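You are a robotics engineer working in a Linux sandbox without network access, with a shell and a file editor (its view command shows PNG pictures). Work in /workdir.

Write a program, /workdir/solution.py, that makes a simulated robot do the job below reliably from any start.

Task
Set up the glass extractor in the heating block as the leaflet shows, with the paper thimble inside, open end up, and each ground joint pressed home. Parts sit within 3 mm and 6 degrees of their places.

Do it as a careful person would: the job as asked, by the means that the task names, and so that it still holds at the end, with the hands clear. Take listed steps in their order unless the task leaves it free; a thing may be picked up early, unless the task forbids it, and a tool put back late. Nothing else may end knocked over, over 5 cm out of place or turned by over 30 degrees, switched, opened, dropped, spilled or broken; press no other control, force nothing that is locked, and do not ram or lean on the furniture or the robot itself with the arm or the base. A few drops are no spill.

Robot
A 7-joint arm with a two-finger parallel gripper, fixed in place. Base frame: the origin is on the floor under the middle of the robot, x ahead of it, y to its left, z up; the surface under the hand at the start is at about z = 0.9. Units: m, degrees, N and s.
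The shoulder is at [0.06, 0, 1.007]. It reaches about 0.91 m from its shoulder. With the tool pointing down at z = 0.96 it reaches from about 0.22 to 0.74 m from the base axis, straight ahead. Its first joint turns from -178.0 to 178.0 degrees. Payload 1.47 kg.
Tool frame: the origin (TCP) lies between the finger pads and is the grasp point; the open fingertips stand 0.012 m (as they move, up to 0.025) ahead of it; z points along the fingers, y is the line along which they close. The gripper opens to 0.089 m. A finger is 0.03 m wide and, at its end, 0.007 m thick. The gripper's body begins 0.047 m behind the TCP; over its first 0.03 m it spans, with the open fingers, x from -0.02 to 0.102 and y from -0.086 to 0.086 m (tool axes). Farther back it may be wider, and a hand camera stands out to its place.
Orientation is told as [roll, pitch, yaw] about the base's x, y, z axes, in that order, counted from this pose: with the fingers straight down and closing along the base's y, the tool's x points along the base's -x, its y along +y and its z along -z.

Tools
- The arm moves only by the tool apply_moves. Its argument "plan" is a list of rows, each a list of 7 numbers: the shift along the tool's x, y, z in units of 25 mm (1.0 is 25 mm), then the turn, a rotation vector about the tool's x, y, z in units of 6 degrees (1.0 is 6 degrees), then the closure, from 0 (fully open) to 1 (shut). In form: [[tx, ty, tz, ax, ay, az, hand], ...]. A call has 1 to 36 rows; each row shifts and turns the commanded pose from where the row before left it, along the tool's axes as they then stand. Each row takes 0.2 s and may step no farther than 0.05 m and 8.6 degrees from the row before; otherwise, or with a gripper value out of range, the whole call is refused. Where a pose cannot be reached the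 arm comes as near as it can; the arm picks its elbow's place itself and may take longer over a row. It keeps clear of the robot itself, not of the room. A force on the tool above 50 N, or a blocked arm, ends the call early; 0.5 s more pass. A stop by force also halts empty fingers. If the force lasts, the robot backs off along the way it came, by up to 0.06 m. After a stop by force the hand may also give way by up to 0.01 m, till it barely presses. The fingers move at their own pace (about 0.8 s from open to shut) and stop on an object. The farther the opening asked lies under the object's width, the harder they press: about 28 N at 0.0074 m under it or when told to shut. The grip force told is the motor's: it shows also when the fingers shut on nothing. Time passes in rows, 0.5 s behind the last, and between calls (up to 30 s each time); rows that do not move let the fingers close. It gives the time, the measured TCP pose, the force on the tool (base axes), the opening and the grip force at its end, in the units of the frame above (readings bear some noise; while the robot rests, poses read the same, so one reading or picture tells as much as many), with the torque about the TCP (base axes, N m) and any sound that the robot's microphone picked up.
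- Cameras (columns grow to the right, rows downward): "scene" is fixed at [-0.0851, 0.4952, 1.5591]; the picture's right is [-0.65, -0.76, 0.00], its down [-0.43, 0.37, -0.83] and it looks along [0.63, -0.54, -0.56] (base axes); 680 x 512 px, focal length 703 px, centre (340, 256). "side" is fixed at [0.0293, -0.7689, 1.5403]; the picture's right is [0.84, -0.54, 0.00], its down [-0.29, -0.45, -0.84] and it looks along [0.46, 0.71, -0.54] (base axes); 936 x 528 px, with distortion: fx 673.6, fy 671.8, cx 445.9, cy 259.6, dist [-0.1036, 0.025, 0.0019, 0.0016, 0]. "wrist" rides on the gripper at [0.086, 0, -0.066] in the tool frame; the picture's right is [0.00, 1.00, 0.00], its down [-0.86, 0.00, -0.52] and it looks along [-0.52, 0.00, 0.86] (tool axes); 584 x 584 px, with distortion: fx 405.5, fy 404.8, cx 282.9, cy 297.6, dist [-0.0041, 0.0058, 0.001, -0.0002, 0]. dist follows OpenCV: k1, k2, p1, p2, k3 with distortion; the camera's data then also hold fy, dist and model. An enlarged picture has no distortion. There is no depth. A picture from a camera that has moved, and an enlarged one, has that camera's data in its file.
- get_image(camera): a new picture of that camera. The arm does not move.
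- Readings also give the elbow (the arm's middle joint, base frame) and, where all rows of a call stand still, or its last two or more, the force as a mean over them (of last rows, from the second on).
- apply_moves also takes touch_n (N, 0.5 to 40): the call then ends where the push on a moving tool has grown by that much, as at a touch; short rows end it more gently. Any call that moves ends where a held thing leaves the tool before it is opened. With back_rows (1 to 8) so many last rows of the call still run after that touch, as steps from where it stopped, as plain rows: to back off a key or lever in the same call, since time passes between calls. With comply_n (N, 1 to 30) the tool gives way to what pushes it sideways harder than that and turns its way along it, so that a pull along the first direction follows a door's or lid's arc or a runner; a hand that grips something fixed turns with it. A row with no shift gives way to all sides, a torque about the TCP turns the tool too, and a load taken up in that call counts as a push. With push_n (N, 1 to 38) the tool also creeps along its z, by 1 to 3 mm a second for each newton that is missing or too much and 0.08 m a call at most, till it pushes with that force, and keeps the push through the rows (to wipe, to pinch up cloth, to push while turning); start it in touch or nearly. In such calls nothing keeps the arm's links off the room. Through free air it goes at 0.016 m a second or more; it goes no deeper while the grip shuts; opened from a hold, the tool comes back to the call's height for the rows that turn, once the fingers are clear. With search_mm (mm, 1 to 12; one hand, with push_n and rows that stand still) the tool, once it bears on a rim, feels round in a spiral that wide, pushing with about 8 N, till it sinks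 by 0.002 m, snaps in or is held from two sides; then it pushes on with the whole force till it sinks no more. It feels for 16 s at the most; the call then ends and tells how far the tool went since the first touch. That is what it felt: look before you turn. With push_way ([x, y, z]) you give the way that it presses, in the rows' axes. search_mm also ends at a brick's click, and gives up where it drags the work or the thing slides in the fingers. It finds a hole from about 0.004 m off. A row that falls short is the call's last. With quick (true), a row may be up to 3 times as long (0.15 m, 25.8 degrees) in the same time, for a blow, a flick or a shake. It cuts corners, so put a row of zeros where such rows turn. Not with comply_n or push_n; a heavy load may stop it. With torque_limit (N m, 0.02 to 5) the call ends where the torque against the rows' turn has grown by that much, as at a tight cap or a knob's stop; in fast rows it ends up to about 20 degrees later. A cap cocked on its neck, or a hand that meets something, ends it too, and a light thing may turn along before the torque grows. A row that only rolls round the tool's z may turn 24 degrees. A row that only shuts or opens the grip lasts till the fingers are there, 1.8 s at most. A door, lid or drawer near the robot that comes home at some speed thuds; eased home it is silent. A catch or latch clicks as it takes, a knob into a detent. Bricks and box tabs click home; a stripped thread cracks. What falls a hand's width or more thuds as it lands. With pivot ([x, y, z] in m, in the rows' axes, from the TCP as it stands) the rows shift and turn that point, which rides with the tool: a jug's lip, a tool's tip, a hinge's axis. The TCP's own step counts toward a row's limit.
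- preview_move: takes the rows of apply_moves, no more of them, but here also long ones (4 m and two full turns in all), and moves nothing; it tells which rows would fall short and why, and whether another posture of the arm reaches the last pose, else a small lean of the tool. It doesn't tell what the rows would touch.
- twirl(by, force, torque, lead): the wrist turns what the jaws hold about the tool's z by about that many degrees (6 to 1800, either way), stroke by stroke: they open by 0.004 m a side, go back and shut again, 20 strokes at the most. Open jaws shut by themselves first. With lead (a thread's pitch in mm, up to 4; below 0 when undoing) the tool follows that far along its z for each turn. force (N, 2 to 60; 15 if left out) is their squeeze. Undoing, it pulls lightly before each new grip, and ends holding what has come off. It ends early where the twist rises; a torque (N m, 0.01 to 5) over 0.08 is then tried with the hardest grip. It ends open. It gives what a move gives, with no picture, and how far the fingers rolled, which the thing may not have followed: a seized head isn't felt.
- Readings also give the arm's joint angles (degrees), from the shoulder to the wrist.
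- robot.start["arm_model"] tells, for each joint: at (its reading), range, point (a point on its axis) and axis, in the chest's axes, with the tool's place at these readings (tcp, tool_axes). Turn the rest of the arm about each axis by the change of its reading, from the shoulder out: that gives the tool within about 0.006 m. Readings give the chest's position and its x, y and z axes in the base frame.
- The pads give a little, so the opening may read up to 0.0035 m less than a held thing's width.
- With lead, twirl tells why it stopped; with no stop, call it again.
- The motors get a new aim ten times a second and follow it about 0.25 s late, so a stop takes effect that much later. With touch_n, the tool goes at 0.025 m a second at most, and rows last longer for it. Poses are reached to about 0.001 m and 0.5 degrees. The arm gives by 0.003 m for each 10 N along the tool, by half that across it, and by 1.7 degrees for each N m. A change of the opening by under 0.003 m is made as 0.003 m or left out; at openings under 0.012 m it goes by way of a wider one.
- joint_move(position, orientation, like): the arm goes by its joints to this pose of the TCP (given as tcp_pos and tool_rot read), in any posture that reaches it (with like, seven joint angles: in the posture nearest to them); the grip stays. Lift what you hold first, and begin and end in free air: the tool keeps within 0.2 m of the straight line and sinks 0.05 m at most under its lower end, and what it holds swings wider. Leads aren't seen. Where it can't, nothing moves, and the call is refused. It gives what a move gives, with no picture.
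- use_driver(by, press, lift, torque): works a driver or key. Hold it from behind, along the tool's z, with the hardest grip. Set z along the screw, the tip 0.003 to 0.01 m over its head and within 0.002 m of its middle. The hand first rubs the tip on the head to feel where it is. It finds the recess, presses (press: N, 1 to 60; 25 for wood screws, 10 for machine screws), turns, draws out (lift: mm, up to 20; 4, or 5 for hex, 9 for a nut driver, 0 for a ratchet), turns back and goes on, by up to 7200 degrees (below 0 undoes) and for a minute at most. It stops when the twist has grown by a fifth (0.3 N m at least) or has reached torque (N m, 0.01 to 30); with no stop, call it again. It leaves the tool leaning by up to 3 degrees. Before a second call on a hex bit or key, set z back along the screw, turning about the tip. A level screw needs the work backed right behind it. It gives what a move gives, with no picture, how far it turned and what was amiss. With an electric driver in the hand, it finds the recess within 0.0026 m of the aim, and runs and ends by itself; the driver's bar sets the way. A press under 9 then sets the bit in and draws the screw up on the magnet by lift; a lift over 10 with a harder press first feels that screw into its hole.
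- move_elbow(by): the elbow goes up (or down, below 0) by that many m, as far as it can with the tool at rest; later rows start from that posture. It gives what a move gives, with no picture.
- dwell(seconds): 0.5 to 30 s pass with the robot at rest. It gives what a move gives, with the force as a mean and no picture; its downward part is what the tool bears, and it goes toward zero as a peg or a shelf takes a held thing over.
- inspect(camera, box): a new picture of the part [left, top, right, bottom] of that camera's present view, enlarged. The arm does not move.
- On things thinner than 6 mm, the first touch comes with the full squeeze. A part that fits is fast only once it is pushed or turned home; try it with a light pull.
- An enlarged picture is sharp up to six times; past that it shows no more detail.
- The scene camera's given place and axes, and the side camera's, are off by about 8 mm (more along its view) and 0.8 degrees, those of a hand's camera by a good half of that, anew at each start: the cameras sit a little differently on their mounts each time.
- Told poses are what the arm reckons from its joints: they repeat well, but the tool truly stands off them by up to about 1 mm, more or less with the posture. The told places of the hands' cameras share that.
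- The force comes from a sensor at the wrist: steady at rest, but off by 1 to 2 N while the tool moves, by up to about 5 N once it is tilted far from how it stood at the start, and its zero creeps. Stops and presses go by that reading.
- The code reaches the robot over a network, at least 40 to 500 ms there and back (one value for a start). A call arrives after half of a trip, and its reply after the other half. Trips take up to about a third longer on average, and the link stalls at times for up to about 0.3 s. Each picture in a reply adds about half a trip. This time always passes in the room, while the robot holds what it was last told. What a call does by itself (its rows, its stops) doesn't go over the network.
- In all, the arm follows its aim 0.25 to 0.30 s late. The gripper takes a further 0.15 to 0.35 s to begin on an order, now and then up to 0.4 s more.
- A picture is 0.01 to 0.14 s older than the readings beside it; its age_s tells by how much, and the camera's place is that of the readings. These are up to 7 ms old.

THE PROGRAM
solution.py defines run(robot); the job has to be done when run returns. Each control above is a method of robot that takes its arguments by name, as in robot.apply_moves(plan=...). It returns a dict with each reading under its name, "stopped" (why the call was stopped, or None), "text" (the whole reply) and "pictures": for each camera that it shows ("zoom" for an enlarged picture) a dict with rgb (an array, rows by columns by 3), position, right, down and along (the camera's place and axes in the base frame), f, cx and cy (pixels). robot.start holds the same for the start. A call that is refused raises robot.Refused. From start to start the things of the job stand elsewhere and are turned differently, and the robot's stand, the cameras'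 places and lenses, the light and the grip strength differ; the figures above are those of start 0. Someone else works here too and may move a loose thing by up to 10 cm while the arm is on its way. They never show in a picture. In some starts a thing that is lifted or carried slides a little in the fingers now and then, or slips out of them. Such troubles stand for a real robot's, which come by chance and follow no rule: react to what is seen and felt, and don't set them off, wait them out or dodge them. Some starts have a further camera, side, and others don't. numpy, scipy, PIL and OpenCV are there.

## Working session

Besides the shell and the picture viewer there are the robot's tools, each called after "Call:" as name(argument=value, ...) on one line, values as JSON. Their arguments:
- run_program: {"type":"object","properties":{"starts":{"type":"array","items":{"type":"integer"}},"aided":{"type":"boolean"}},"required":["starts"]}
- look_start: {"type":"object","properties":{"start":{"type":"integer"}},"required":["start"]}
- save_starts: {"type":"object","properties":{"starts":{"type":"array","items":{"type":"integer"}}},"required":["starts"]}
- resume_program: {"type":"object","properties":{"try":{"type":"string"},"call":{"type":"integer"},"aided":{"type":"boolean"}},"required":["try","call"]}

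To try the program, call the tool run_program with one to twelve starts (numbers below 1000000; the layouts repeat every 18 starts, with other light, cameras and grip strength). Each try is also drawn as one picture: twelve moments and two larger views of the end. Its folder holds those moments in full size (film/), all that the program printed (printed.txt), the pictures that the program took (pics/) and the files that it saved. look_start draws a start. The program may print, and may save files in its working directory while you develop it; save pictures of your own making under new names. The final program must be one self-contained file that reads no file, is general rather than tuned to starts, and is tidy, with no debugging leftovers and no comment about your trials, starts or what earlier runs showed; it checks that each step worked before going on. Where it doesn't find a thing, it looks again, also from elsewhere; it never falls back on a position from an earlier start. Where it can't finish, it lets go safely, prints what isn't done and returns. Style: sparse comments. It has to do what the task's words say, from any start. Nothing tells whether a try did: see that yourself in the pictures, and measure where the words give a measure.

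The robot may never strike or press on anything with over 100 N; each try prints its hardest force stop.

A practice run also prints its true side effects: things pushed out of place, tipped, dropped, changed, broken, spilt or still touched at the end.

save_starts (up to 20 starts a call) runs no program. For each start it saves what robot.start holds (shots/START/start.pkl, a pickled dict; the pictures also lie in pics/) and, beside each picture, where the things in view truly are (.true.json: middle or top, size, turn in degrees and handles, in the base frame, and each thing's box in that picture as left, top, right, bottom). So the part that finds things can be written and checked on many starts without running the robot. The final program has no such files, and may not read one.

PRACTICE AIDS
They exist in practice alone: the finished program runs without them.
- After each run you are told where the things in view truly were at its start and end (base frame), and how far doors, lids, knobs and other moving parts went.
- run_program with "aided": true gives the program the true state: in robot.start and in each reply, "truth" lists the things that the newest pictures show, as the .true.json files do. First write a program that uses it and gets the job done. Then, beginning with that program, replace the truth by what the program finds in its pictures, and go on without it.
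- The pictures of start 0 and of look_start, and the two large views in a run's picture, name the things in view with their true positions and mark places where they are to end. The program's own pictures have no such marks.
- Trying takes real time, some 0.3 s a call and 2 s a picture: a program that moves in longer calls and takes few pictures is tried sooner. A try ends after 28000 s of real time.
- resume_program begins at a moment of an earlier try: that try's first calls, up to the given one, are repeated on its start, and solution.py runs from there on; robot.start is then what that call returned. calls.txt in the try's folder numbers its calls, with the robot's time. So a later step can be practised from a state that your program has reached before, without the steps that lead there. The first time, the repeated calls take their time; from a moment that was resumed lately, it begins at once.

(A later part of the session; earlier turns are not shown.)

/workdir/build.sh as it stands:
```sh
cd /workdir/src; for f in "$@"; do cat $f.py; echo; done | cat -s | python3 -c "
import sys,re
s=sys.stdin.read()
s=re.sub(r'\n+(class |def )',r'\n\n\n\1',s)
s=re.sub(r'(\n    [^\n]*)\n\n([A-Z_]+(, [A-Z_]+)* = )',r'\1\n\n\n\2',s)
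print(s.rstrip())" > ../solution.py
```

```bash
cd /workdir; awk '$1>=42 && $1<=56 || /^   #/ && f; $1==42{f=1} $1==56{f=0}' runs/036_start62/log.txt | cut -c1-175; echo; awk '$1>=51 && $1<=71 || /^   #/ && f; $1==51{f=1} $1==71{f=0}' runs/036_start70/log.txt | cut -c1-175
```

```text
42 t368 p80 move condenser  a75^ s123 w22 c6.3 to [ 0.559 -0.144  0.914]
43 t375 p81 hover condenser e[ 0.1  1.2 -0.6] dyaw 2.8 tilt 90.7/90 0.76
   #212 z 0.9353 F [0.0, 0.2, 0.8] M [-0.06, 0.02, 0.03] w 0.0217 27.60
44 t383 p84 held condenser e[0.4 3.4 0.6] dyaw -1.4 tilt 76.3/76 -0.10 0.74 [ 0.3 -0.1 -0.8] [-28.1   6.3   2.6] [ 3.1 14.3  0. ]
45 t394 p87 held condenser e[ 5.9  6.5 -2.9] dyaw 2.1 tilt 0.6/9 0.14 0.25 [-1.3  0.3  0.1] [-18.6   3.6  -1.7] [ 0.1  0.6 -0. ]
46 t399 p87 lower condenser  20.74 [0. 0. 0.]
47 t401 p90 held condenser e[ 0.3 -1.4 -5.3] dyaw 2.1 tilt 8.2/9 0.13 0.26 [-1.   0.2  0. ] [-17.6   3.   -2.7] [ 1.4  8.  -0.1]
48 t405 p93 held condenser e[ 0.4 -0.6 -5.1] dyaw 2.3 tilt 0.0/2 0.43 0.43 [-0.5  0.1  0.5] [-1.8 -2.1 -1.6] [ 0.   0.2 -0. ]
49 t412 p93 lower condenser  -4.29 [0. 0. 0.]
50 t432 p97 confirm condenser e[-0.   1.   0.5] dyaw -0.4 tilt 0.0/0 2.38
51 t432 p97 move condenser  a0v s127 w22 c1.8 to [0.508 0.13  1.075]
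52 t445 p98 hover condenser e[-0.   1.   0.5] dyaw -0.4 tilt 0.0/0 0.78
   #256 z 1.0421 F [0.4, 0.3, 0.5] M [-0.06, 0.04, 0.01] w 0.0213 27.90
53 t460 p101 held condenser e[ 0.3 -0.1 -0.2] dyaw 5.5 tilt 0.3/0 0.56 0.56 [0.3 0.  0.3] [0.7 0.2 0.8] [ 0.  -0.1 -0. ]
54 t466 p101 lower condenser  1.75 [0. 0. 0.]
55 t487 p105 confirm condenser e[-1.   0.6 -1.5] dyaw 0.9 tilt 0.0/0 2.53
56 t487 p105 move condenser  a15^ s131 w22 c1.7 to [0.507 0.13  1.075]

51 t432 p101 confirm condenser e[0.7 0.4 0.4] dyaw 4.1 tilt 91.0/90 1.99
52 t432 p101 move condenser  a60^ s68 w38 c4.3 to [ 0.55  -0.129  0.913]
53 t438 p102 hover condenser e[0.7 0.4 0.4] dyaw 4.1 tilt 91.0/90 0.67
   #275 z 0.9410 F [0.6, 0.8, 3.0] M [-0.12, 0.02, -0.03] w 0.0371 27.10
54 t446 p105 held condenser e[-0.   0.3  2.9] dyaw 5.9 tilt 90.1/88 0.63 0.65 [-1.   0.6 -0.1] [-4.1  2.3 -0.5] [ 0.4  0.7 -0. ]
55 t456 p108 held condenser e[-1.5  1.7 -0.8] dyaw -5.1 tilt 0.8/2 0.26 0.26 [-0.7  0.4  0. ] [-2.5  1.6  0.3] [ 0.4  0.6 -0. ]
56 t460 p108 lower condenser  19.42 [0. 0. 0.]
57 t462 p111 held condenser e[-1.7  1.7 -0.1] dyaw -5.6 tilt 0.5/1 0.28 0.27 [-0.5  0.3 -0.1] [-0.6  0.9 -0.1] [ 0.3  0.4 -0. ]
58 t468 p111 lower condenser  0.46 [0. 0. 0.]
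59 t486 p115 confirm condenser e[-0.1  0.6 -0.2] dyaw 0.1 tilt 0.0/0 2.13
60 t486 p115 move condenser  a15^ s131 w22 c2.0 to [0.57  0.136 1.074]
61 t496 p116 hover condenser e[-0.1  0.6 -0.2] dyaw 0.1 tilt 0.0/0 0.67
   #316 z 1.0435 F [-0.3, -0.1, -0.4] M [0.0, -0.07, 0.0] w 0.0212 27.00
   #317 z 1.0945 F [0.0, -0.4, -0.5] M [0.05, -0.03, 0.02] w 0.0000 21.90 stopped in row 5: the held thing left the tool; the commanded pose is now the measured one
62 t506 p116 trouble block  the condenser slipped out of the fingers
63 t516 p118 confirm block e[-0.4  1.3 -0.7] dyaw 0.0 tilt 0.0/0 1.96
64 t549 p124 confirm holder e[ 0.1  0.8 -0.7] dyaw 0.1 tilt 0.0/0 1.98
65 t567 p128 confirm body e[-0.   0.7 -0.7] dyaw 0.1 tilt 0.0/0 1.77
66 t580 p130 confirm tube e[ 0.3  0.8 -0.2] tilt 0.0/0 2.28
67 t596 p134 confirm condenser e[42.5  4.8 12.7] dyaw 72.8 tilt 88.5/120 0.48
68 t612 p150 candidate condenser e[  2.   19.7 -22.7] dyaw -124.1 tilt 87.0/120 0.73 [7.3 4.9 1.1]
69 t645 p152 confirm condenser e[  0.1  -3.1 -20.8] dyaw 44.7 tilt 93.2/120 0.48
70 t655 p154 confirm condenser e[-0.  -0.  -0.8] dyaw -2.8 tilt 120.0/120 1.57
71 t655 p154 move condenser  a60v s68 w38 c5.3 to [ 0.55  -0.129  0.913]
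```

```bash
cd /workdir; cat final.sh; bash final.sh; wc -l solution.py; diff solution.py tmp/final_v1.py && echo same; grep -n "note(\|log\b\|open(\|pickle\|truth" solution.py | head; awk 'length>120' solution.py | wc -l
```

```text
cd /workdir; bash build.sh a_geo b_parts c_vision d_arm e_robot f_find g_plan h_job
grep -v -E '^\s*(self|job)\.note\(' solution.py > tmp/final.py; cp tmp/final.py solution.py; python3 -c "import solution"; wc -l solution.py
1691 solution.py
1691 solution.py
same
376:        return np.log(self.packed / np.float32(256) + 3)
445:        blur = 1.4 ** round(np.log(max(blur, 0.7)) / np.log(1.4))
1023:        grey = np.log(view.sample(view.project(wall)).mean(2) + 3)
0
```

```bash
cd /workdir; sed -n 1,520p solution.py
```

```text
"""Builds the glass extractor in the heating block, as the leaflet shows.

Things are found by fitting edge models to pictures of the hand camera. A part that lies is stood up
first, then gripped anew so that it goes onto the stack with the turn that the leaflet gives it.
"""
import copy
import time
from collections import namedtuple
from contextlib import suppress
from itertools import product

import cv2
import numpy as np
from scipy.spatial.transform import Rotation

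MM = 0.001
PERCENT = np.float32(0.01)
OPEN = 0.089
UP = np.array([0.0, 0.0, 1.0])
TOOL_DOWN = np.diag([-1.0, 1.0, -1.0])
RANDOM = np.random.default_rng(0)


class Trouble(Exception):
    """A step went wrong; the job is taken up again after a new look."""


def unit(v):
    v = np.asarray(v, float)
    return v / np.maximum(np.linalg.norm(v, axis=-1, keepdims=True), 1e-12)


def heading(angle):
    return np.stack([np.cos(angle), np.sin(angle), np.zeros_like(angle)], -1)


def azimuth(v):
    return np.arctan2(v[..., 1], v[..., 0])


def wrap(angle):
    return (angle + np.pi) % (2 * np.pi) - np.pi


def circle(count):
    return np.arange(count) * 2 * np.pi / count


def grid(*axes):
    return [a.ravel() for a in np.meshgrid(*axes, indexing='ij')]


def frame(origin, z=UP, x=(1.0, 0.0, 0.0)):
    origin, z, x = np.broadcast_arrays(origin, unit(z), x)
    y = unit(np.cross(z, x))
    T = np.zeros(z.shape[:-1] + (4, 4))
    T[..., :3, :] = np.stack([np.cross(y, z), y, z, origin], -1)
    T[..., 3, 3] = 1
    return T


def shifted(T, by):
    T, by = np.broadcast_arrays(T, np.asarray(by, float)[..., None, [0, 1, 2, 0]])
    T = T.copy()
    T[..., :3, 3] += by[..., 0, :3]
    return T


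def twisted(T, twist, pivot):
    """Shifts by twist[:3] and turns by twist[3:] about the pivot."""
    turn = Rotation.from_rotvec(twist[..., 3:]).as_matrix()
    out = np.broadcast_to(T, turn.shape[:-2] + (4, 4)).copy()
    out[..., :3, 3] -= pivot
    out[..., :3, :] = turn @ out[..., :3, :]
    out[..., :3, 3] += pivot + twist[..., :3]
    return out


def placed(T, points):
    return points @ np.swapaxes(T[..., :3, :3], -1, -2) + T[..., None, :3, 3]


def local(T, points):
    return (points - T[:3, 3]) @ T[:3, :3]


def turn_between(A, B):
    return Rotation.from_matrix(np.swapaxes(A[..., :3, :3], -1, -2) @ B[..., :3, :3]).as_rotvec()


def rod_gap(points, a, b):
    t = np.clip(((points - a) * (b - a)).sum(-1) / ((b - a) ** 2).sum(-1), 0, 1)
    return np.linalg.norm(points - a - t[..., None] * (b - a), axis=-1)


def corner_distance(*gaps):
    return np.sqrt(sum(np.maximum(g, 0) ** 2 for g in gaps)) + np.minimum(np.max(gaps, 0), 0)


def tool_pose(reading):
    T = frame(reading['tcp_pos'])
    T[:3, :3] = Rotation.from_euler('xyz', reading['tool_rot'], degrees=True).as_matrix() @ TOOL_DOWN
    return T


def tool_angles(T):
    turn = T[:3, :3] @ TOOL_DOWN
    yaw = azimuth(turn[:, 0])
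    rest = frame(0.0, UP, heading(yaw))[:3, :3].T @ turn
    return np.degrees([np.arctan2(-rest[1, 2], rest[1, 1]), np.arctan2(-rest[2, 0], rest[0, 0]), yaw]).tolist()


def freedom(shifts=(), turns=()):
    """Rows of twists; each is one standard deviation of a way in which a thing may be off."""
    return np.array([[*v, 0, 0, 0] for v in shifts] + [[0, 0, 0, *v] for v in turns], float)


class Shape:
    """What is seen of a thing: sharp edges, round walls with an outline, and coloured spots. Given in mm."""

    def __init__(self, name, middle, glass=False):
        self.name, self.glass = name, glass
        self.middle = np.array([[0, 0, middle * MM]])
        self.edges = np.zeros((0, 13))
        self.walls = np.zeros((0, 11))
        self.spots, self.rods = [], []

    @property
    def span(self):
        return np.linalg.norm(self.skin - self.middle, axis=1).max()

    @property
    def usual_weight(self):
        walls = np.where(self.walls[:, 9] == 0, 1, 0.6) @ np.maximum(self.walls[:, 10], 0)
        return self.edges[:, 12].sum() * (0.8 if self.glass else 1) + walls

    def colourless(self):
        shape = copy.copy(self)
        shape.spots = []
        return shape

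    def edge(self, points, tangents, face_a, face_b, weight):
        rows = np.hstack(np.broadcast_arrays(points * MM, tangents, face_a, face_b))
        self.edges = np.vstack([self.edges, np.c_[rows, np.full(len(rows), weight)]])

    def line(self, a, b, face_a, face_b, step=12, weight=1.0):
        a, b = np.array(a, float), np.array(b, float)
        count = max(2, round(np.linalg.norm(b - a) / step))
        self.edge(a + np.outer((np.arange(count) + 0.5) / count, b - a), unit(b - a), face_a, face_b, weight)

    def arc(self, radius, height, face_a, face_b, weight=1.0, angles=None, x=0):
        angles = circle(round(8 + radius * 0.7)) if angles is None else angles
        out = heading(angles)
        self.edge(out * radius + [x, 0, height], np.cross(UP, out), out * face_a[0] + UP * face_a[1],
                  out * face_b[0] + UP * face_b[1], weight)

    def wall(self, a, b, radius_a, radius_b, weight=1.0, hidden_within=0, step=6):
        a, b = np.array(a, float), np.array(b, float)
        length = np.linalg.norm(b - a)
        count, slope = max(1, round(length / step)), (radius_b - radius_a) / length
        for t, side in zip(*grid((np.arange(count) + 0.5) / count, [-1, 1])):
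            centre, radius = a + t * (b - a), radius_a + t * (radius_b - radius_a)
            row = [*centre * MM, *unit(b - a), radius * MM, slope, side, hidden_within * MM, weight]
            self.walls = np.vstack([self.walls, row])

    def lathe(self, profile):
        """Profile of (radius, height, weight of the edge there), from the foot up."""
        corners = np.array([(0, profile[0][1], 0), *profile, (0, profile[-1][1], 0)], float)
        steps = np.diff(corners[:, :2], axis=0)
        faces = unit(np.c_[steps[:, 1], -steps[:, 0]])
        for i, (radius, height, weight) in enumerate(profile):
            if weight:
                self.arc(radius, height, faces[i], faces[i + 1], weight)
            if steps[i + 1, 1] > 2.5:
                self.wall((0, 0, height), (0, 0, corners[i + 2, 1]), radius, corners[i + 2, 0])

    def spot(self, colour, points, weight, either=1):
        """Of each group of so many points, one has to show the colour."""
        self.spots.append((colour, np.array(points, float) * MM, weight, either))

    def outline(self, eye, every=1):
        """Points, tangents and weights as seen from each eye, all in the thing's own frame."""
        eye = eye[:, None].astype(np.float32)
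        edges, walls = self.edges[::every].astype(np.float32), self.walls[::every].astype(np.float32)
        sight = eye - edges[:, :3]
        facing = np.maximum(*(np.einsum('nmk,mk->nm', sight, face) for face in (edges[:, 6:9], edges[:, 9:12]))) > 0
        edge_weight = edges[:, 12] * np.where(facing, np.float32(1), np.float32(0.4 * self.glass))

        centre, axis, (radius, slope, side, hidden, weight) = walls[:, :3], walls[:, 3:6], walls[:, 6:].T
        sight = eye - centre
        along = np.einsum('nmk,mk->nm', sight, axis)
        across = sight - along[..., None] * axis
        reach = np.sqrt(np.einsum('nmk,nmk->nm', across, across)) + 1e-9
        cos = (radius + slope * along) / reach
        sin = side * np.sqrt(np.maximum(1 - cos ** 2, 0))
        out = (cos / reach)[..., None] * across + (sin / reach)[..., None] * np.cross(axis, across)
        points = centre + radius[:, None] * out
        wall_weight = weight * (np.abs(cos) < 0.95) * np.minimum(2.5 * reach / np.hypot(reach, along), 1) ** 2
        if hidden.any():
            ray = eye - points
            last = (np.clip(eye[..., 2], 0, 2 * self.middle[0, 2]) - points[..., 2]) / (ray[..., 2] + 1e-9)
            nearest = np.clip(-(points * ray)[..., :2].sum(-1) / ((ray[..., :2] ** 2).sum(-1) + 1e-9), 0, last)
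            wall_weight *= np.linalg.norm((points + nearest[..., None] * ray)[..., :2], axis=-1) >= hidden
        shape = (len(eye), len(edges), 3)
        return (np.concatenate([np.broadcast_to(edges[:, :3], shape), points], 1),
                np.concatenate([np.broadcast_to(edges[:, 3:6], shape), axis + slope[:, None] * out], 1),
                np.concatenate([edge_weight, wall_weight], 1))


class Part(Shape):
    """A round part whose z runs from its foot to its top, with rods (a, b, radius) standing out from it."""

    def __init__(self, name, profile, glass=False, rods=()):
        super().__init__(name, profile[-1][1] / 2, glass)
        self.lathe(profile)
        self.radii, self.heights = np.array(profile, float)[:, :2].T * MM
        self.length, self.radius = self.heights[-1], self.radii.max()
        self.rods = [(np.array(a) * MM, np.array(b) * MM, radius * MM) for a, b, radius in rods]
        heights = np.linspace(0, self.length, 13)
        self.spine = np.c_[np.outer(heights, UP), np.interp(heights, self.heights, self.radii)][1:-1]
        skin = [heading(circle(10)) * np.interp(h, self.heights, self.radii) + UP * h for h in heights]
        self.skin = np.vstack(skin + [np.linspace(a, b, 4) + radius * way for a, b, radius in self.rods
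                                      for way in np.vstack([np.eye(3), -np.eye(3)])])
        # What tells the part's turn about its axis while it lies, and while it stands.
        self.arms = self.pointer = self.branches(rods, [(0, 1.0)])
        self.fallen = self

    def topple(self):
        """Sets how the part looks on its side: any line passes for a rim then, but only walls end where it does."""
        self.fallen = copy.copy(self)
        self.fallen.edges, self.fallen.spots = self.edges * np.r_[np.ones(12), 0.3], list(self.spots)
        for start in (-28, self.length / MM + 4):
            self.fallen.wall((0, 0, start), (0, 0, start + 24), self.radius / MM, self.radius / MM, -0.6)
        return self.fallen

    def branches(self, rods, layers):
        """The outlines of rods alone; each layer lies so far outside them and has a weight."""
        shape = Shape(self.name, self.length / 2 / MM)
        shape.skin = self.skin
        for (a, b, radius), (beyond, weight) in product(rods, layers):
            shape.wall(a, b, radius + beyond, radius + beyond, weight, self.radius / MM + 1, step=3)
        return shape

    def rod_distance(self, points):
        return np.min([np.ones(points.shape[:-1])] + [rod_gap(points, a, b) - radius for a, b, radius in self.rods], 0)

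    def distance(self, points):
        height = points[..., 2]
        side = np.hypot(points[..., 0], points[..., 1]) - np.interp(height, self.heights, self.radii)
        return np.minimum(corner_distance(side, np.maximum(-height, height - self.length)), self.rod_distance(points))


class Holder(Shape):
    HALF = np.array([120, 40, 18]) * MM

    def __init__(self):
        super().__init__('holder', 18)
        corners = [(-120, -40), (120, -40), (120, 40), (-120, 40)]
        for a, b in zip(corners, corners[1:] + corners[:1]):
            out = np.cross(unit([b[0] - a[0], b[1] - a[1], 0]), UP)
            self.line((*a, 36), (*b, 36), UP, out)
        self.arc(12.7, 36, (0, 1), (0, 1), x=-85)
        self.arc(16, 36, (0, 1), (0, 1))
        self.spot('wood', [(x, y, 36) for x, y in zip(*grid([-108, -45, 45, 108], [-28, 28]))], 0.5)
        self.spot('dark', [(x + side, 0, 36) for x in (-85, 0) for side in (-6, 6)], 0.4)
        self.skin = np.array([(*c, z) for c in corners for z in (0, 36)]) * MM

    def distance(self, points):
        return corner_distance(*np.moveaxis(np.abs(points - self.middle[0]) - self.HALF, -1, 0))


class Leaflet(Shape):
    """A card that leans back towards its +y, with two rows of four panels."""
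    FOOT, SLOPE, FACE = np.array([0, -96, 6.5]), np.array([0, 0.5, 0.866]), np.array([0, -0.866, 0.5])

    def __init__(self):
        super().__init__('leaflet', 60)
        for x, high in [(-210, 140), (210, 140)] + [(x, 200) for x in np.linspace(-201, 201, 5)]:
            self.line(self.at(x, 7), self.at(x, high), self.FACE, self.FACE, step=20)
        for up in (0, 7, 137):
            self.line(self.at(-205, up), self.at(205, up), self.FACE, self.FACE, step=20)
        for a, b in zip(circle(10), circle(10) + 0.3):
            self.line(*(self.at(151 + 45 * np.cos(t), 63 + 45 * np.sin(t)) for t in (a, b)), self.FACE, self.FACE)
        self.spot('blue', [self.at(-50, 70), self.at(-14, 126)], 0.25)
        blank = grid([-190, -115, -85, -15, 15, 88, 110, 195], [18, 100])
        self.spot('white', [self.at(x, up) for x, up in zip(*blank)], 0.5)
        self.skin = np.array([self.at(x, up) for x, up in zip(*grid([-214, 214], [-8, 300]))]) * MM

    def at(self, x, up):
        return self.FOOT + up * self.SLOPE + [x, 0, 0]

    def distance(self, points):
        x, y, z = np.moveaxis(points, -1, 0)
        return corner_distance(np.abs(x) - 0.21, (points - self.FOOT * MM) @ self.FACE, z - 0.268, -0.096 - y) - 0.002


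HOLDER, LEAFLET = Holder(), Leaflet()

BLOCK = Part('heating block', [(60, 0, 0), (60, 44, 0), (58, 46, 1), (31, 46, 1)])
BLOCK.spot('white', heading(circle(8)) * 45 + UP * 46, 0.3)

FLASK = Part('flask', [(25.5, 0, 0), (26.8, 1.5, 0.6), (28, 3, 0), (28, 38, 0.3), (23.7, 52, 0), (13.7, 63, 0),
                       (14.5, 83, 0), (15.5, 85, 1.5)], glass=True)
FLASK.arc(13, 85, (0, 1), (-1, 0), 1.2)
FLASK.arc(12.4, 60.5, (0, 1), (-1, 0), 0.6)
FLASK.topple().spot('glints', [(0, 0, s) for s in np.linspace(5, 82, 7)], 0.2)

THIMBLE = Part('thimble', [(11.5, 0, 0), (13.5, 4, 0), (13.5, 60, 1)])
THIMBLE.arc(11.3, 60, (0, 1), (0, 1))
THIMBLE.topple().spot('glints', [(0, 0, s) for s in np.linspace(12, 42, 5)], -0.3)
THIMBLE.fallen.arc(11.5, 0, (0, -1), (0.9, -0.4), 0.4)
THIMBLE.fallen.wall((0, 0, 0), (0, 0, 3), 11.5, 13, step=1)
THIMBLE.fallen.wall((0, 0, 57), (0, 0, 60), 13.5, 13.5, step=1)
THIMBLE.arc(11.3, 49.3, (-1, 0), (-1, 0), 0.5)
THIMBLE.spot('green', [(0, 0, 55)], 0.25)

SIDE_ARM = [((19, 0, 27.5), (29.4, 0, 37.5), 4), ((29.4, 0, 37.5), (29.4, 0, 84), 4), ((29.4, 0, 84), (19, 0, 92), 4)]
SIPHON = [((-23, -2.7, 31), (-23, -2.7, 82), 2), ((-23, 2.7, 40), (-23, 2.7, 82), 2)]
BODY = Part('extractor body', [(8.8, 0, 0.6), (10.7, 2.5, 0), (11.7, 22, 0), (15, 22, 0), (16.4, 23.5, 0.6),
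                               (18.5, 27, 0), (19.2, 118, 0), (20.4, 120, 1)], glass=True, rods=SIDE_ARM + SIPHON)
# Glass shows many edges within its outline, so the lack of one just outside it counts too.
BODY.pointer = BODY.branches(SIDE_ARM, [(0, 1.0), (1.8, -0.6)])
BODY.arms.spot('teal', [(0, 0, s) for s in np.linspace(20, 100, 9)], -0.4)
BODY.arc(16.8, 120, (0, 1), (-1, 0), 0.8)
BODY.arc(16, 31.8, (0, 1), (1, 0), 0.4)
BODY.spot('glints', [(0, 0, s) for s in np.linspace(6, 114, 10)], 0.3)
for a, b in ((-30, 12), (128, 164)):
    BODY.wall((0, 0, a), (0, 0, b), 19, 19, -1.0)


NOZZLES = [((0, a, s), (0, b, s), r) for s in (35.5, 81) for a, b, r in ((19, 31, 6), (31, 44, 3.5))]
CONDENSER = Part('condenser', [(11.8, 0, 0.6), (13.8, 2.5, 0), (14.7, 22, 0), (18.9, 22, 0.4), (18.9, 92.5, 0.7),
                               (9.2, 101.7, 0.5), (10, 117.5, 0), (10.8, 119, 1)], glass=True, rods=NOZZLES)
CONDENSER.arc(8.8, 119, (0, 1), (-1, 0), 0.7)
CONDENSER.spot('teal', [(0, 0, s) for s in np.linspace(33, 83, 8)], 0.4)
CONDENSER.spot('red', [25 * out + s * UP for s in (35.5, 81) for out in heading(circle(10))], 0.3, either=10)
CONDENSER.arms.spot('red', [(0, 25, 35.5), (0, 25, 81)], 0.4)

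TUBE = Part('drying tube', [(4.8, 0, 0.4), (6, 1.5, 0), (7.2, 15, 0), (10.6, 15.3, 0), (12.8, 17.7, 0.3),
                            (12.8, 42, 0.5), (12.8, 44.3, 0.8), (12.8, 53, 1), (11, 55, 1.3)])
TUBE.spot('blue', [13 * out + s * UP for s in (33, 43) for out in heading(circle(8))], 0.25, either=16)
TUBE.topple().spot('blue', [(0, 0, s) for s in (22, 30, 38)], 0.2)
TUBE.spot('white', [(0, 0, 55)], 0.1)

PARTS = [FLASK, BODY, THIMBLE, CONDENSER, TUBE]
# What each part goes onto, how high its foot then is on that, and how deep it dips in.
SEATS = {FLASK: (BLOCK, 0.014, 0.032), BODY: (FLASK, 0.063, 0.022), THIMBLE: (BODY, 0.034, 0.046),
         CONDENSER: (BODY, 0.098, 0.022), TUBE: (CONDENSER, 0.104, 0.015)}
JOINTS = {BODY: 1, CONDENSER: 2, TUBE: 3}
HOLES = {BODY: (-0.085, 0, 0.014), CONDENSER: (0, 0, 0.014), TUBE: (0.08, 0, 0.021)}
# Where the fingers may take a part: the height that they stay beyond, towards which end, the width there,
# and how poorly that holds it while it is level.
GRIPS = {FLASK: [(0.066, 1, 0.031, 0), (0.02, 1, 0.056, 0), (0.006, 1, 0.056, 0), (0.04, -1, 0.056, 0)],
         BODY: [(0.097, 1, 0.0408, 0), (0.105, 1, 0.0408, 1), (0.021, -1, 0.0234, 1), (0.014, -1, 0.0228, 2)],
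         THIMBLE: [(0.048, 1, 0.027, 0), (0.043, 1, 0.027, 0), (0.02, 1, 0.027, 0), (0.025, -1, 0.027, 0)],
         CONDENSER: [(0.103, 1, 0.0216, 3), (0.0433, 1, 0.0378, 0), (0.021, -1, 0.0294, 1), (0.014, -1, 0.0288, 2)],
         TUBE: [(0.028, 1, 0.026, 0), (0.03, -1, 0.026, 1)]}


class View:
    """A picture with its camera; doubt is how far (m) the camera may truly be from where it is thought."""

    def __init__(self, picture, mount_error=np.eye(4), table_colour=None, hidden=(), doubt=0.0004):
        self.rgb = picture['rgb']
        self.told = frame(picture['position'], picture['along'], picture['right'])
        self.camera = self.told @ mount_error
        self.f, self.centre, self.doubt = picture['f'], np.array([picture['cx'], picture['cy']]) - 0.5, doubt
        self.size = np.array(self.rgb.shape[1::-1])
        self.packed = cv2.GaussianBlur(self.rgb.astype(np.uint16) * 256, (0, 0), 0.8)
        self.noise = max(float(np.median(np.abs(self.gradients()[0][::2, ::2]))) * 1.5, 0.25)
        self.table_colour = np.median(self.logarithm()[::2, ::2], (0, 1)) if table_colour is None else table_colour
        self.hidden = list(hidden)
        self.cover_only([])

    def logarithm(self):
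        return np.log(self.packed / np.float32(256) + 3)

    def gradients(self):
        return [cv2.Sobel(self.packed, cv2.CV_32F, *way, scale=1 / 2048) for way in ((1, 0), (0, 1))]

    def sample(self, pixels):
        return cv2.remap(self.packed, pixels.astype(np.float32), None, cv2.INTER_LINEAR,
                         borderMode=cv2.BORDER_REPLICATE) / np.float32(256)

    def project(self, points):
        p = local(self.camera, points)
        return self.f * p[..., :2] / np.maximum(p[..., 2:], 0.02) + self.centre

    def aim_at(self, level):
        return self.camera[:3, 3] + self.camera[:3, 2] * (level - self.camera[2, 3]) / self.camera[2, 2]

    def scale(self, point):
        return self.f / max(local(self.camera, point)[2], 0.05)

    def shows(self, points):
        u, v = np.round(self.project(points)).astype(int).T
        inside = (u >= 0) & (v >= 0) & (u < self.size[0]) & (v < self.size[1])
        return inside & (self.covered[np.clip(v, 0, self.size[1] - 1), np.clip(u, 0, self.size[0] - 1)] == 0)

    def cover_only(self, outlines):
        """Leaves the robot and what each of these sets of points spans out of account."""
        self.covered, self.cache = np.zeros(self.rgb.shape[:2], np.uint8), {}
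        for points in self.hidden + outlines:
            points = points[local(self.camera, points)[:, 2] > 0.02]
            if len(points) > 2:
                hull = cv2.convexHull(np.clip(self.project(points), -9999, 9999).astype(np.int32))
                cv2.fillConvexPoly(self.covered, hull, 1)
                cv2.polylines(self.covered, [hull], True, 1, 7)

    def colour(self, name):
        r, g, b = np.moveaxis(self.logarithm() - np.float32(self.table_colour), -1, 0)
        red, blue = r - g, b - g
        tests = {'wood': (red - 0.1, -blue - 0.15, 0.7 - red),
                 'red': ((red - 0.45) / 2,),
                 'blue': ((blue - red - 0.5) / 3, (b + 1.3) / 3),
                 'teal': ((-red - 0.06) * 1.5, blue + 0.25, 0.7 - g),
                 'green': (-red - 0.07, (-blue - 0.1) / 2),
                 'white': (blue - 0.05,),
                 'dark': ((np.median(r[::4, ::4]) - r - 0.9) / 3,)}
        return np.clip(np.min(tests[name], 0) / 0.1, 0, 1)

    def sharp_edges(self):
        """Directions of sharp edges as doubled angles, of a length up to 1; soft shadows give none."""
        if 'sharp' not in self.cache:
            gx, gy = (g - cv2.GaussianBlur(g, (0, 0), 2) for g in self.gradients())
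            xx, yy, xy = (cv2.GaussianBlur((a * b).mean(2), (0, 0), 1.2) for a, b in ((gx, gx), (gy, gy), (gx, gy)))
            power = xx + yy
            usual = np.median(power if self.covered.all() else power[self.covered == 0]) + 0.02
            nearby = cv2.dilate(power, np.ones((7, 7)))
            way = np.dstack([xx - yy, 2 * xy]) / (power + 4 * usual + 0.2 * nearby)[..., None]
            self.cache['sharp'] = np.rint(120 * way * (self.covered == 0)[..., None]).astype(np.int8)
        return self.cache['sharp'] * PERCENT

    def forget(self, earlier, level):
        """Drops the edges that earlier pictures show at the same places on the table."""
        square = self.aim_at(level) + 0.03 * heading(circle(4))
        self.sharp_edges()
        for view in earlier:
            warp = cv2.getPerspectiveTransform(*(np.float32(each.project(square)) for each in (view, self)))
            old = cv2.dilate(np.uint8(np.abs(view.sharp_edges()).max(2) > 0.4), np.ones((5, 5)))
            self.cache['sharp'][cv2.warpPerspective(old, warp, self.size.tolist()) > 0] = 0

    def field(self, kind, blur):
        """Edge directions, glints or a colour, spread over so many pixels: in per cent, with a border of zeros."""
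        blur = 1.4 ** round(np.log(max(blur, 0.7)) / np.log(1.4))
        if self.cache.get(kind, [None])[0] != blur:
            if kind in ('edges', 'glints'):
                way = self.sharp_edges()
                size = np.hypot(way[..., :1], way[..., 1:])
            if kind == 'edges':
                spread = cv2.GaussianBlur(np.dstack([way * size, size ** 2]), (0, 0), blur)
                out = spread[..., :2] / (spread[..., 2:] + 0.12)
            elif kind == 'glints':
                out = np.clip(cv2.GaussianBlur(size, (0, 0), 4 + blur) * 4 - 0.6, 0, 1)
            else:
                out = np.minimum(cv2.GaussianBlur(self.colour(kind) * (self.covered == 0), (0, 0), blur + 1) * 1.5, 1)
            out = np.rint(100 * np.dstack([out, self.covered == 0])).astype(np.int8)
            self.cache[kind] = blur, np.pad(out, ((1, 1), (1, 1), (0, 0)))
        return self.cache[kind][1]

    def pick(self, field, p):
        depth = np.maximum(p[..., 2], 0.02)
        u, v = (np.clip(p[..., k] / depth * self.f + (self.centre[k] + 1.5), 0, self.size[k] + 1).astype(np.int32)
                for k in (0, 1))
        return field.reshape(-1, field.shape[2]).take(v * field.shape[1] + u, 0) * PERCENT

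    def evidence(self, shape, poses, blur, every=1):
        """How well the picture bears out each pose (about -0.2 to 0.8), and the share of the thing in sight."""
        seen_from = (np.linalg.inv(self.camera) @ poses).astype(np.float32)
        eye = -np.einsum('nji,nj->ni', seen_from[:, :3, :3], seen_from[:, :3, 3])
        points, tangents, weight = shape.outline(eye, every)
        p, t = placed(seen_from, points), tangents @ seen_from[:, :3, :3].transpose(0, 2, 1)
        du, dv = (t[..., k] * p[..., 2] - t[..., 2] * p[..., k] for k in (0, 1))
        found = self.pick(self.field('edges', blur), p)
        match = ((dv * dv - du * du) * found[..., 0] - 2 * du * dv * found[..., 1]) / (du * du + dv * dv + 1e-14)
        score = (weight * (match - 0.2) * found[..., 2]).sum(1) / (shape.usual_weight / every)
        weight = np.maximum(weight, 0)
        for colour, spots, share, either in shape.spots:
            tint = self.pick(self.field(colour, blur), placed(seen_from, spots.astype(np.float32)))
            tint = tint.reshape(len(poses), -1, either, 2).max(2)
            score += share * ((tint[..., 0] - 0.3 * (share > 0)) * tint[..., 1]).mean(1)
        return score, (weight * found[..., 2]).sum(1) / (weight.sum(1) + 1e-9)

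    def best_evidence(self, shape, T):
        """The evidence for a pose, granted that the camera may be off by a little."""
        shifts = np.c_[(*grid(*[np.linspace(-MM, MM, 9)] * 2),)] @ self.camera[:3, :2].T
        return self.evidence(shape, shifted(T, shifts), 0.5 * MM * self.scale(middle(shape, T)))[0].max()

    def offsets(self, shape, T, width):
        """Outline points, the way in which each can be measured, how far off the edge lies there, and how surely."""
        points, tangents, weight = (a[0] for a in shape.outline(local(T, self.camera[None, :3, 3])))
        points, tangents = placed(T, points), tangents @ T[:3, :3].T
        keep = (weight > 0) & self.shows(points)
        if keep.sum() < 4:
            return np.zeros((0, 3)), np.zeros((0, 3)), np.zeros(0), np.zeros(0)
        points, tangents, weight = points[keep], tangents[keep], weight[keep]
        scale = self.scale(points.mean(0))
        at = self.project(points)
        along = unit(self.project(points + 1e-4 * tangents) - at)
        across = along[:, ::-1] * [-1, 1]
        sigma = max(width * scale, 1.0)
        steps = np.linspace(-2.5, 2.5, 2 * int(2.5 * sigma + 3) + 1) * sigma
        strip = np.linspace(-1, 1, 5) * np.clip(0.0015 * scale, 2, 7)
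        where = at[:, None, None] + steps[:, None, None] * across[:, None, None] + strip[:, None] * along[:, None, None]
        where = where.reshape(len(at), -1, 2)
        slopes = [(self.sample(where + d[:, None]) - self.sample(where - d[:, None])) / 2 for d in (across, along)]
        over, beside = ((slope.reshape(len(at), len(steps), 5, 3).mean(2) ** 2).mean(2) for slope in slopes)
        power = np.maximum(over - 3 * beside, 0)
        strength = power / (power + 3 * self.noise ** 2 + 0.25 * power.max(1, keepdims=True))
        pull = strength ** 2 * np.exp(-0.5 * (steps / sigma) ** 2)
        total = pull.sum(1) * (steps[1] - steps[0])
        offset = pull @ steps / (pull.sum(1) + 1e-9)
        gradient = np.stack([((self.project(points + 1e-4 * e) - at) * across).sum(1) for e in np.eye(3)], 1) / 1e-4
        return points, gradient / scale, offset / scale, weight * total / (total + 0.25)


class Camera:
    def __init__(self, robot, name):
        self.robot, self.name = robot, name
        self.lens = View(robot.start['pictures'][name])
```

Call:
run_program(starts=[74,75,76,77,78,79,80,81,82,83,84,85], aided=false)

```text
start 74: the program ran to its end; ended at 649 s after 413 calls; force stops 0; side effects: none; picture: runs/037_start74/film.png
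truly, at the start (base frame, m): heating block middle [0.469, -0.04, 0.923], turned -84.0 degrees; extraction flask middle [0.552, 0.178, 0.942], turned 158.0 degrees; paper thimble middle [0.609, 0.048, 0.93], turned 4.0 degrees; extractor body middle [0.681, -0.066, 0.918], turned 8.0 degrees; coil condenser middle [0.69, -0.261, 0.915], turned -14.0 degrees; drying tube middle [0.595, -0.239, 0.948], turned -90.0 degrees
truly, at the end (base frame, m): heating block middle [0.469, -0.04, 0.923], turned -84.0 degrees; extraction flask middle [0.469, -0.039, 0.956], turned 131.0 degrees; paper thimble middle [0.469, -0.04, 1.041], turned -6.0 degrees; extractor body middle [0.469, -0.043, 1.037], turned -83.0 degrees; coil condenser middle [0.481, -0.038, 1.135], turned -83.0 degrees; drying tube middle [0.469, -0.039, 1.207], turned -70.0 degrees
truly, parts that move: jet pump knob turns from 0 (shut) to 180 (open) degrees: 0 at the start, 0 to 0 on the way, 0 at the end
Setback: the thimble slipped out of the fingers.
The extractor is set up.

start 75: the program ran to its end; ended at 637 s after 396 calls; force stops 0; side effects: none; picture: runs/037_start75/film.png
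truly, at the start (base frame, m): heating block middle [0.372, -0.404, 0.923], turned -107.0 degrees; extraction flask middle [0.461, -0.251, 0.942], turned 115.0 degrees; paper thimble middle [0.563, -0.326, 0.93], turned 175.0 degrees; extractor body middle [0.114, -0.769, 0.918], turned -58.0 degrees; coil condenser middle [-0.015, -0.675, 0.915], turned -74.0 degrees; drying tube middle [0.072, -0.691, 0.948], turned -155.0 degrees; glassware holder middle [0.145, -0.657, 0.918], turned -155.0 degrees
truly, at the end (base frame, m): heating block middle [0.372, -0.404, 0.923], turned -107.0 degrees; extraction flask middle [0.372, -0.404, 0.956], turned 99.0 degrees; paper thimble middle [0.373, -0.403, 1.041], turned 152.0 degrees; extractor body middle [0.371, -0.408, 1.037], turned -107.0 degrees; coil condenser middle [0.384, -0.408, 1.135], turned -107.0 degrees; drying tube middle [0.372, -0.404, 1.207], turned -125.0 degrees
truly, parts that move: jet pump knob turns from 0 (shut) to 180 (open) degrees: 0 at the start, 0 to 0 on the way, 0 at the end
The extractor is set up.

start 76: the program ran to its end; ended at 692 s after 346 calls; force stops 0; side effects: none; picture: runs/037_start76/film.png
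truly, at the start (base frame, m): heating block middle [0.412, -0.156, 0.923], turned -95.0 degrees; extraction flask middle [0.541, 0.031, 0.942], turned -99.0 degrees; paper thimble middle [0.597, 0.161, 0.93], turned -41.0 degrees; extractor body middle [0.526, 0.146, 0.918], turned 179.0 degrees; coil condenser middle [0.638, -0.112, 0.915], turned -3.0 degrees; drying tube middle [0.538, -0.292, 0.948], turned -93.0 degrees
truly, at the end (base frame, m): heating block middle [0.412, -0.156, 0.923], turned -95.0 degrees; extraction flask middle [0.411, -0.156, 0.956], turned -130.0 degrees; paper thimble middle [0.411, -0.158, 1.041], turned -87.0 degrees; extractor body middle [0.411, -0.16, 1.037], turned -95.0 degrees; coil condenser middle [0.424, -0.158, 1.135], turned -96.0 degrees; drying tube middle [0.411, -0.156, 1.207], turned -85.0 degrees
The extractor is set up.

start 77: the program ran to its end; ended at 569 s after 355 calls; force stops 0; side effects: none; picture: runs/037_start77/film.png
truly, at the start (base frame, m): heating block middle [0.411, -0.041, 0.923], turned 151.0 degrees; extraction flask middle [0.548, -0.099, 0.942], turned -138.0 degrees; paper thimble middle [0.457, 0.121, 0.93], turned 85.0 degrees; extractor body middle [0.38, -0.384, 0.918], turned 156.0 degrees; coil condenser middle [0.364, -0.235, 0.915], turned 118.0 degrees; drying tube middle [0.527, -0.408, 0.948], turned -100.0 degrees
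truly, at the end (base frame, m): heating block middle [0.411, -0.041, 0.923], turned 151.0 degrees; extraction flask middle [0.41, -0.041, 0.956], turned -138.0 degrees; paper thimble middle [0.41, -0.041, 1.041], turned 57.0 degrees; extractor body middle [0.407, -0.039, 1.037], turned 151.0 degrees; coil condenser middle [0.404, -0.052, 1.135], turned 151.0 degrees; drying tube middle [0.41, -0.041, 1.207], turned -70.0 degrees
truly, parts that move: jet pump knob turns from 0 (shut) to 180 (open) degrees: 0 at the start, 0 to 0 on the way, 0 at the end
The extractor is set up.

start 78: the program ran to its end; ended at 738 s after 408 calls; force stops 0; side effects: none; picture: runs/037_start78/film.png
truly, at the start (base frame, m): heating block middle [0.497, 0.103, 0.923], turned 101.0 degrees; extraction flask middle [0.429, 0.26, 0.942], turned -133.0 degrees; paper thimble middle [0.369, 0.138, 0.93], turned 6.0 degrees; extractor body middle [0.397, -0.286, 0.918], turned 133.0 degrees; coil condenser middle [0.307, -0.262, 0.923], turned -5.0 degrees; drying tube middle [0.371, -0.211, 0.948], turned -82.0 degrees; glassware holder middle [0.36, -0.131, 0.918], turned -82.0 degrees
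truly, at the end (base frame, m): heating block middle [0.497, 0.103, 0.923], turned 101.0 degrees; extraction flask middle [0.496, 0.103, 0.956], turned -149.0 degrees; paper thimble middle [0.496, 0.102, 1.041], turned -7.0 degrees; extractor body middle [0.496, 0.106, 1.037], turned 101.0 degrees; coil condenser middle [0.484, 0.1, 1.135], turned 102.0 degrees; drying tube middle [0.496, 0.103, 1.207], turned -25.0 degrees
truly, parts that move: jet pump knob turns from 0 (shut) to 180 (open) degrees: 0 at the start, 0 to 0 on the way, 0 at the end
Setback: the extractor body slipped out of the fingers.
The extractor is set up.

start 79: the program ran to its end; ended at 561 s after 369 calls; force stops 0; side effects: none; picture: runs/037_start79/film.png
truly, at the start (base frame, m): heating block middle [0.503, 0.036, 0.923], turned 116.0 degrees; extraction flask middle [0.536, 0.162, 0.942], turned -3.0 degrees; paper thimble middle [0.606, 0.219, 0.93], turned 70.0 degrees; extractor body middle [0.46, -0.125, 0.918], turned 150.0 degrees; coil condenser middle [0.454, -0.206, 0.929], turned -86.0 degrees; drying tube middle [0.576, -0.292, 0.948], turned -93.0 degrees
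truly, at the end (base frame, m): heating block middle [0.503, 0.036, 0.923], turned 116.0 degrees; extraction flask middle [0.504, 0.037, 0.956], turned -19.0 degrees; paper thimble middle [0.503, 0.037, 1.041], turned 61.0 degrees; extractor body middle [0.502, 0.04, 1.037], turned 116.0 degrees; coil condenser middle [0.492, 0.031, 1.135], turned 115.0 degrees; drying tube middle [0.504, 0.037, 1.207], turned -56.0 degrees
truly, parts that move: jet pump knob turns from 0 (shut) to 180 (open) degrees: 0 at the start, 0 to 0 on the way, 0 at the end
The extractor is set up.

start 80: the program ran to its end; ended at 572 s after 358 calls; force stops 0; side effects: none; picture: runs/037_start80/film.png
truly, at the start (base frame, m): heating block middle [0.509, 0.129, 0.923], turned 94.0 degrees; extraction flask middle [0.462, 0.275, 0.942], turned 127.0 degrees; paper thimble middle [0.54, 0.317, 0.93], turned -2.0 degrees; extractor body middle [0.447, -0.086, 0.918], turned -13.0 degrees; coil condenser middle [0.634, -0.176, 0.915], turned -172.0 degrees; drying tube middle [0.566, -0.225, 0.948], turned -85.0 degrees; glassware holder middle [0.559, -0.146, 0.918], turned -85.0 degrees
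truly, at the end (base frame, m): heating block middle [0.509, 0.129, 0.923], turned 94.0 degrees; extraction flask middle [0.508, 0.128, 0.956], turned 107.0 degrees; paper thimble middle [0.509, 0.128, 1.041], turned -14.0 degrees; extractor body middle [0.508, 0.132, 1.037], turned 93.0 degrees; coil condenser middle [0.496, 0.127, 1.135], turned 94.0 degrees; drying tube middle [0.508, 0.128, 1.207], turned -41.0 degrees
The extractor is set up.

start 81: the program ran to its end; ended at 1061 s after 558 calls; force stops 0; side effects: none; picture: runs/037_start81/film.png
truly, at the start (base frame, m): heating block middle [0.586, 0.079, 0.923], turned -107.0 degrees; extraction flask middle [0.457, 0.034, 0.942], turned -4.0 degrees; paper thimble middle [0.61, 0.362, 0.93], turned -116.0 degrees; extractor body middle [0.707, -0.287, 0.918], turned -65.0 degrees; coil condenser middle [0.473, 0.123, 0.915], turned -89.0 degrees; drying tube middle [0.63, -0.217, 0.948], turned -89.0 degrees
truly, at the end (base frame, m): heating block middle [0.586, 0.079, 0.923], turned -107.0 degrees; extraction flask middle [0.586, 0.078, 0.956], turned -10.0 degrees; paper thimble middle [0.586, 0.077, 1.041], turned -138.0 degrees; extractor body middle [0.585, 0.075, 1.037], turned -107.0 degrees; coil condenser middle [0.598, 0.075, 1.135], turned -106.0 degrees; drying tube middle [0.586, 0.078, 1.207], turned -59.0 degrees
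truly, parts that move: jet pump knob turns from 0 (shut) to 180 (open) degrees: 0 at the start, 0 to 0 on the way, 0 at the end
Setback: the extractor body slipped out of the fingers.
Setback: the thimble slipped out of the fingers.
Setback: the thimble slipped out of the fingers.
The extractor is set up.

start 82: the program ran to its end; ended at 590 s after 390 calls; force stops 0; side effects: none; picture: runs/037_start82/film.png
truly, at the start (base frame, m): heating block middle [0.544, 0.026, 0.923], turned -13.0 degrees; extraction flask middle [0.575, 0.196, 0.942], turned -39.0 degrees; paper thimble middle [0.473, 0.182, 0.93], turned -30.0 degrees; extractor body middle [0.383, -0.148, 0.917], turned -13.0 degrees; coil condenser middle [0.485, -0.346, 0.918], turned 69.0 degrees; drying tube middle [0.428, -0.283, 0.948], turned -99.0 degrees; glassware holder middle [0.441, -0.204, 0.918], turned -99.0 degrees
truly, at the end (base frame, m): heating block middle [0.544, 0.026, 0.923], turned -13.0 degrees; extraction flask middle [0.545, 0.027, 0.956], turned -57.0 degrees; paper thimble middle [0.545, 0.026, 1.041], turned -35.0 degrees; extractor body middle [0.549, 0.026, 1.037], turned -14.0 degrees; coil condenser middle [0.548, 0.039, 1.135], turned -13.0 degrees; drying tube middle [0.545, 0.027, 1.207], turned -54.0 degrees
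The extractor is set up.

start 83: the program ran to its end; ended at 621 s after 370 calls; force stops 0; side effects: none; picture: runs/037_start83/film.png
truly, at the start (base frame, m): heating block middle [0.47, 0.011, 0.923], turned -107.0 degrees; extraction flask middle [0.597, 0.24, 0.942], turned 119.0 degrees; paper thimble middle [0.582, -0.051, 0.93], turned -88.0 degrees; extractor body middle [0.481, 0.213, 0.918], turned 118.0 degrees; coil condenser middle [0.617, 0.03, 0.915], turned -61.0 degrees; drying tube middle [0.542, -0.31, 0.948], turned -97.0 degrees; glassware holder middle [0.552, -0.23, 0.918], turned -97.0 degrees
truly, at the end (base frame, m): heating block middle [0.47, 0.011, 0.923], turned -107.0 degrees; extraction flask middle [0.471, 0.011, 0.956], turned 89.0 degrees; paper thimble middle [0.472, 0.009, 1.041], turned -92.0 degrees; extractor body middle [0.47, 0.008, 1.037], turned -107.0 degrees; coil condenser middle [0.483, 0.008, 1.135], turned -106.0 degrees; drying tube middle [0.471, 0.011, 1.207], turned -59.0 degrees
The extractor is set up.

start 84: the program ran to its end; ended at 672 s after 379 calls; force stops 0; side effects: none; picture: runs/037_start84/film.png
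truly, at the start (base frame, m): heating block middle [0.538, 0.044, 0.923], turned -129.0 degrees; extraction flask middle [0.612, 0.22, 0.942], turned -130.0 degrees; paper thimble middle [0.489, 0.353, 0.93], turned -126.0 degrees; extractor body middle [0.594, -0.3, 0.918], turned 139.0 degrees; coil condenser middle [0.46, -0.175, 0.915], turned 40.0 degrees; drying tube middle [0.514, -0.32, 0.948], turned -105.0 degrees
truly, at the end (base frame, m): heating block middle [0.538, 0.044, 0.923], turned -129.0 degrees; extraction flask middle [0.538, 0.045, 0.956], turned -151.0 degrees; paper thimble middle [0.539, 0.045, 1.041], turned -158.0 degrees; extractor body middle [0.536, 0.042, 1.037], turned -128.0 degrees; coil condenser middle [0.548, 0.038, 1.135], turned -127.0 degrees; drying tube middle [0.538, 0.045, 1.207], turned -64.0 degrees
truly, parts that move: jet pump knob turns from 0 (shut) to 180 (open) degrees: 0 at the start, 0 to 0 on the way, 0 at the end
The extractor is set up.

start 85: the program ran to its end; ended at 684 s after 345 calls; force stops 0; side effects: none; picture: runs/037_start85/film.png
truly, at the start (base frame, m): heating block middle [0.472, 0.169, 0.923], turned 10.0 degrees; extraction flask middle [0.574, 0.31, 0.942], turned 86.0 degrees; paper thimble middle [0.491, 0.298, 0.93], turned 27.0 degrees; extractor body middle [0.572, -0.28, 0.918], turned 61.0 degrees; coil condenser middle [0.541, 0.015, 0.915], turned -143.0 degrees; drying tube middle [0.553, -0.195, 0.948], turned -69.0 degrees; glassware holder middle [0.524, -0.12, 0.918], turned -69.0 degrees
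truly, at the end (base frame, m): heating block middle [0.472, 0.169, 0.923], turned 10.0 degrees; extraction flask middle [0.471, 0.168, 0.956], turned 71.0 degrees; paper thimble middle [0.47, 0.169, 1.041], turned 20.0 degrees; extractor body middle [0.475, 0.169, 1.037], turned 10.0 degrees; coil condenser middle [0.469, 0.181, 1.135], turned 11.0 degrees; drying tube middle [0.471, 0.168, 1.207], turned -29.0 degrees
truly, parts that move: jet pump knob turns from 0 (shut) to 180 (open) degrees: 0 at the start, 0 to 0 on the way, 0 at the end
The extractor is set up.
```

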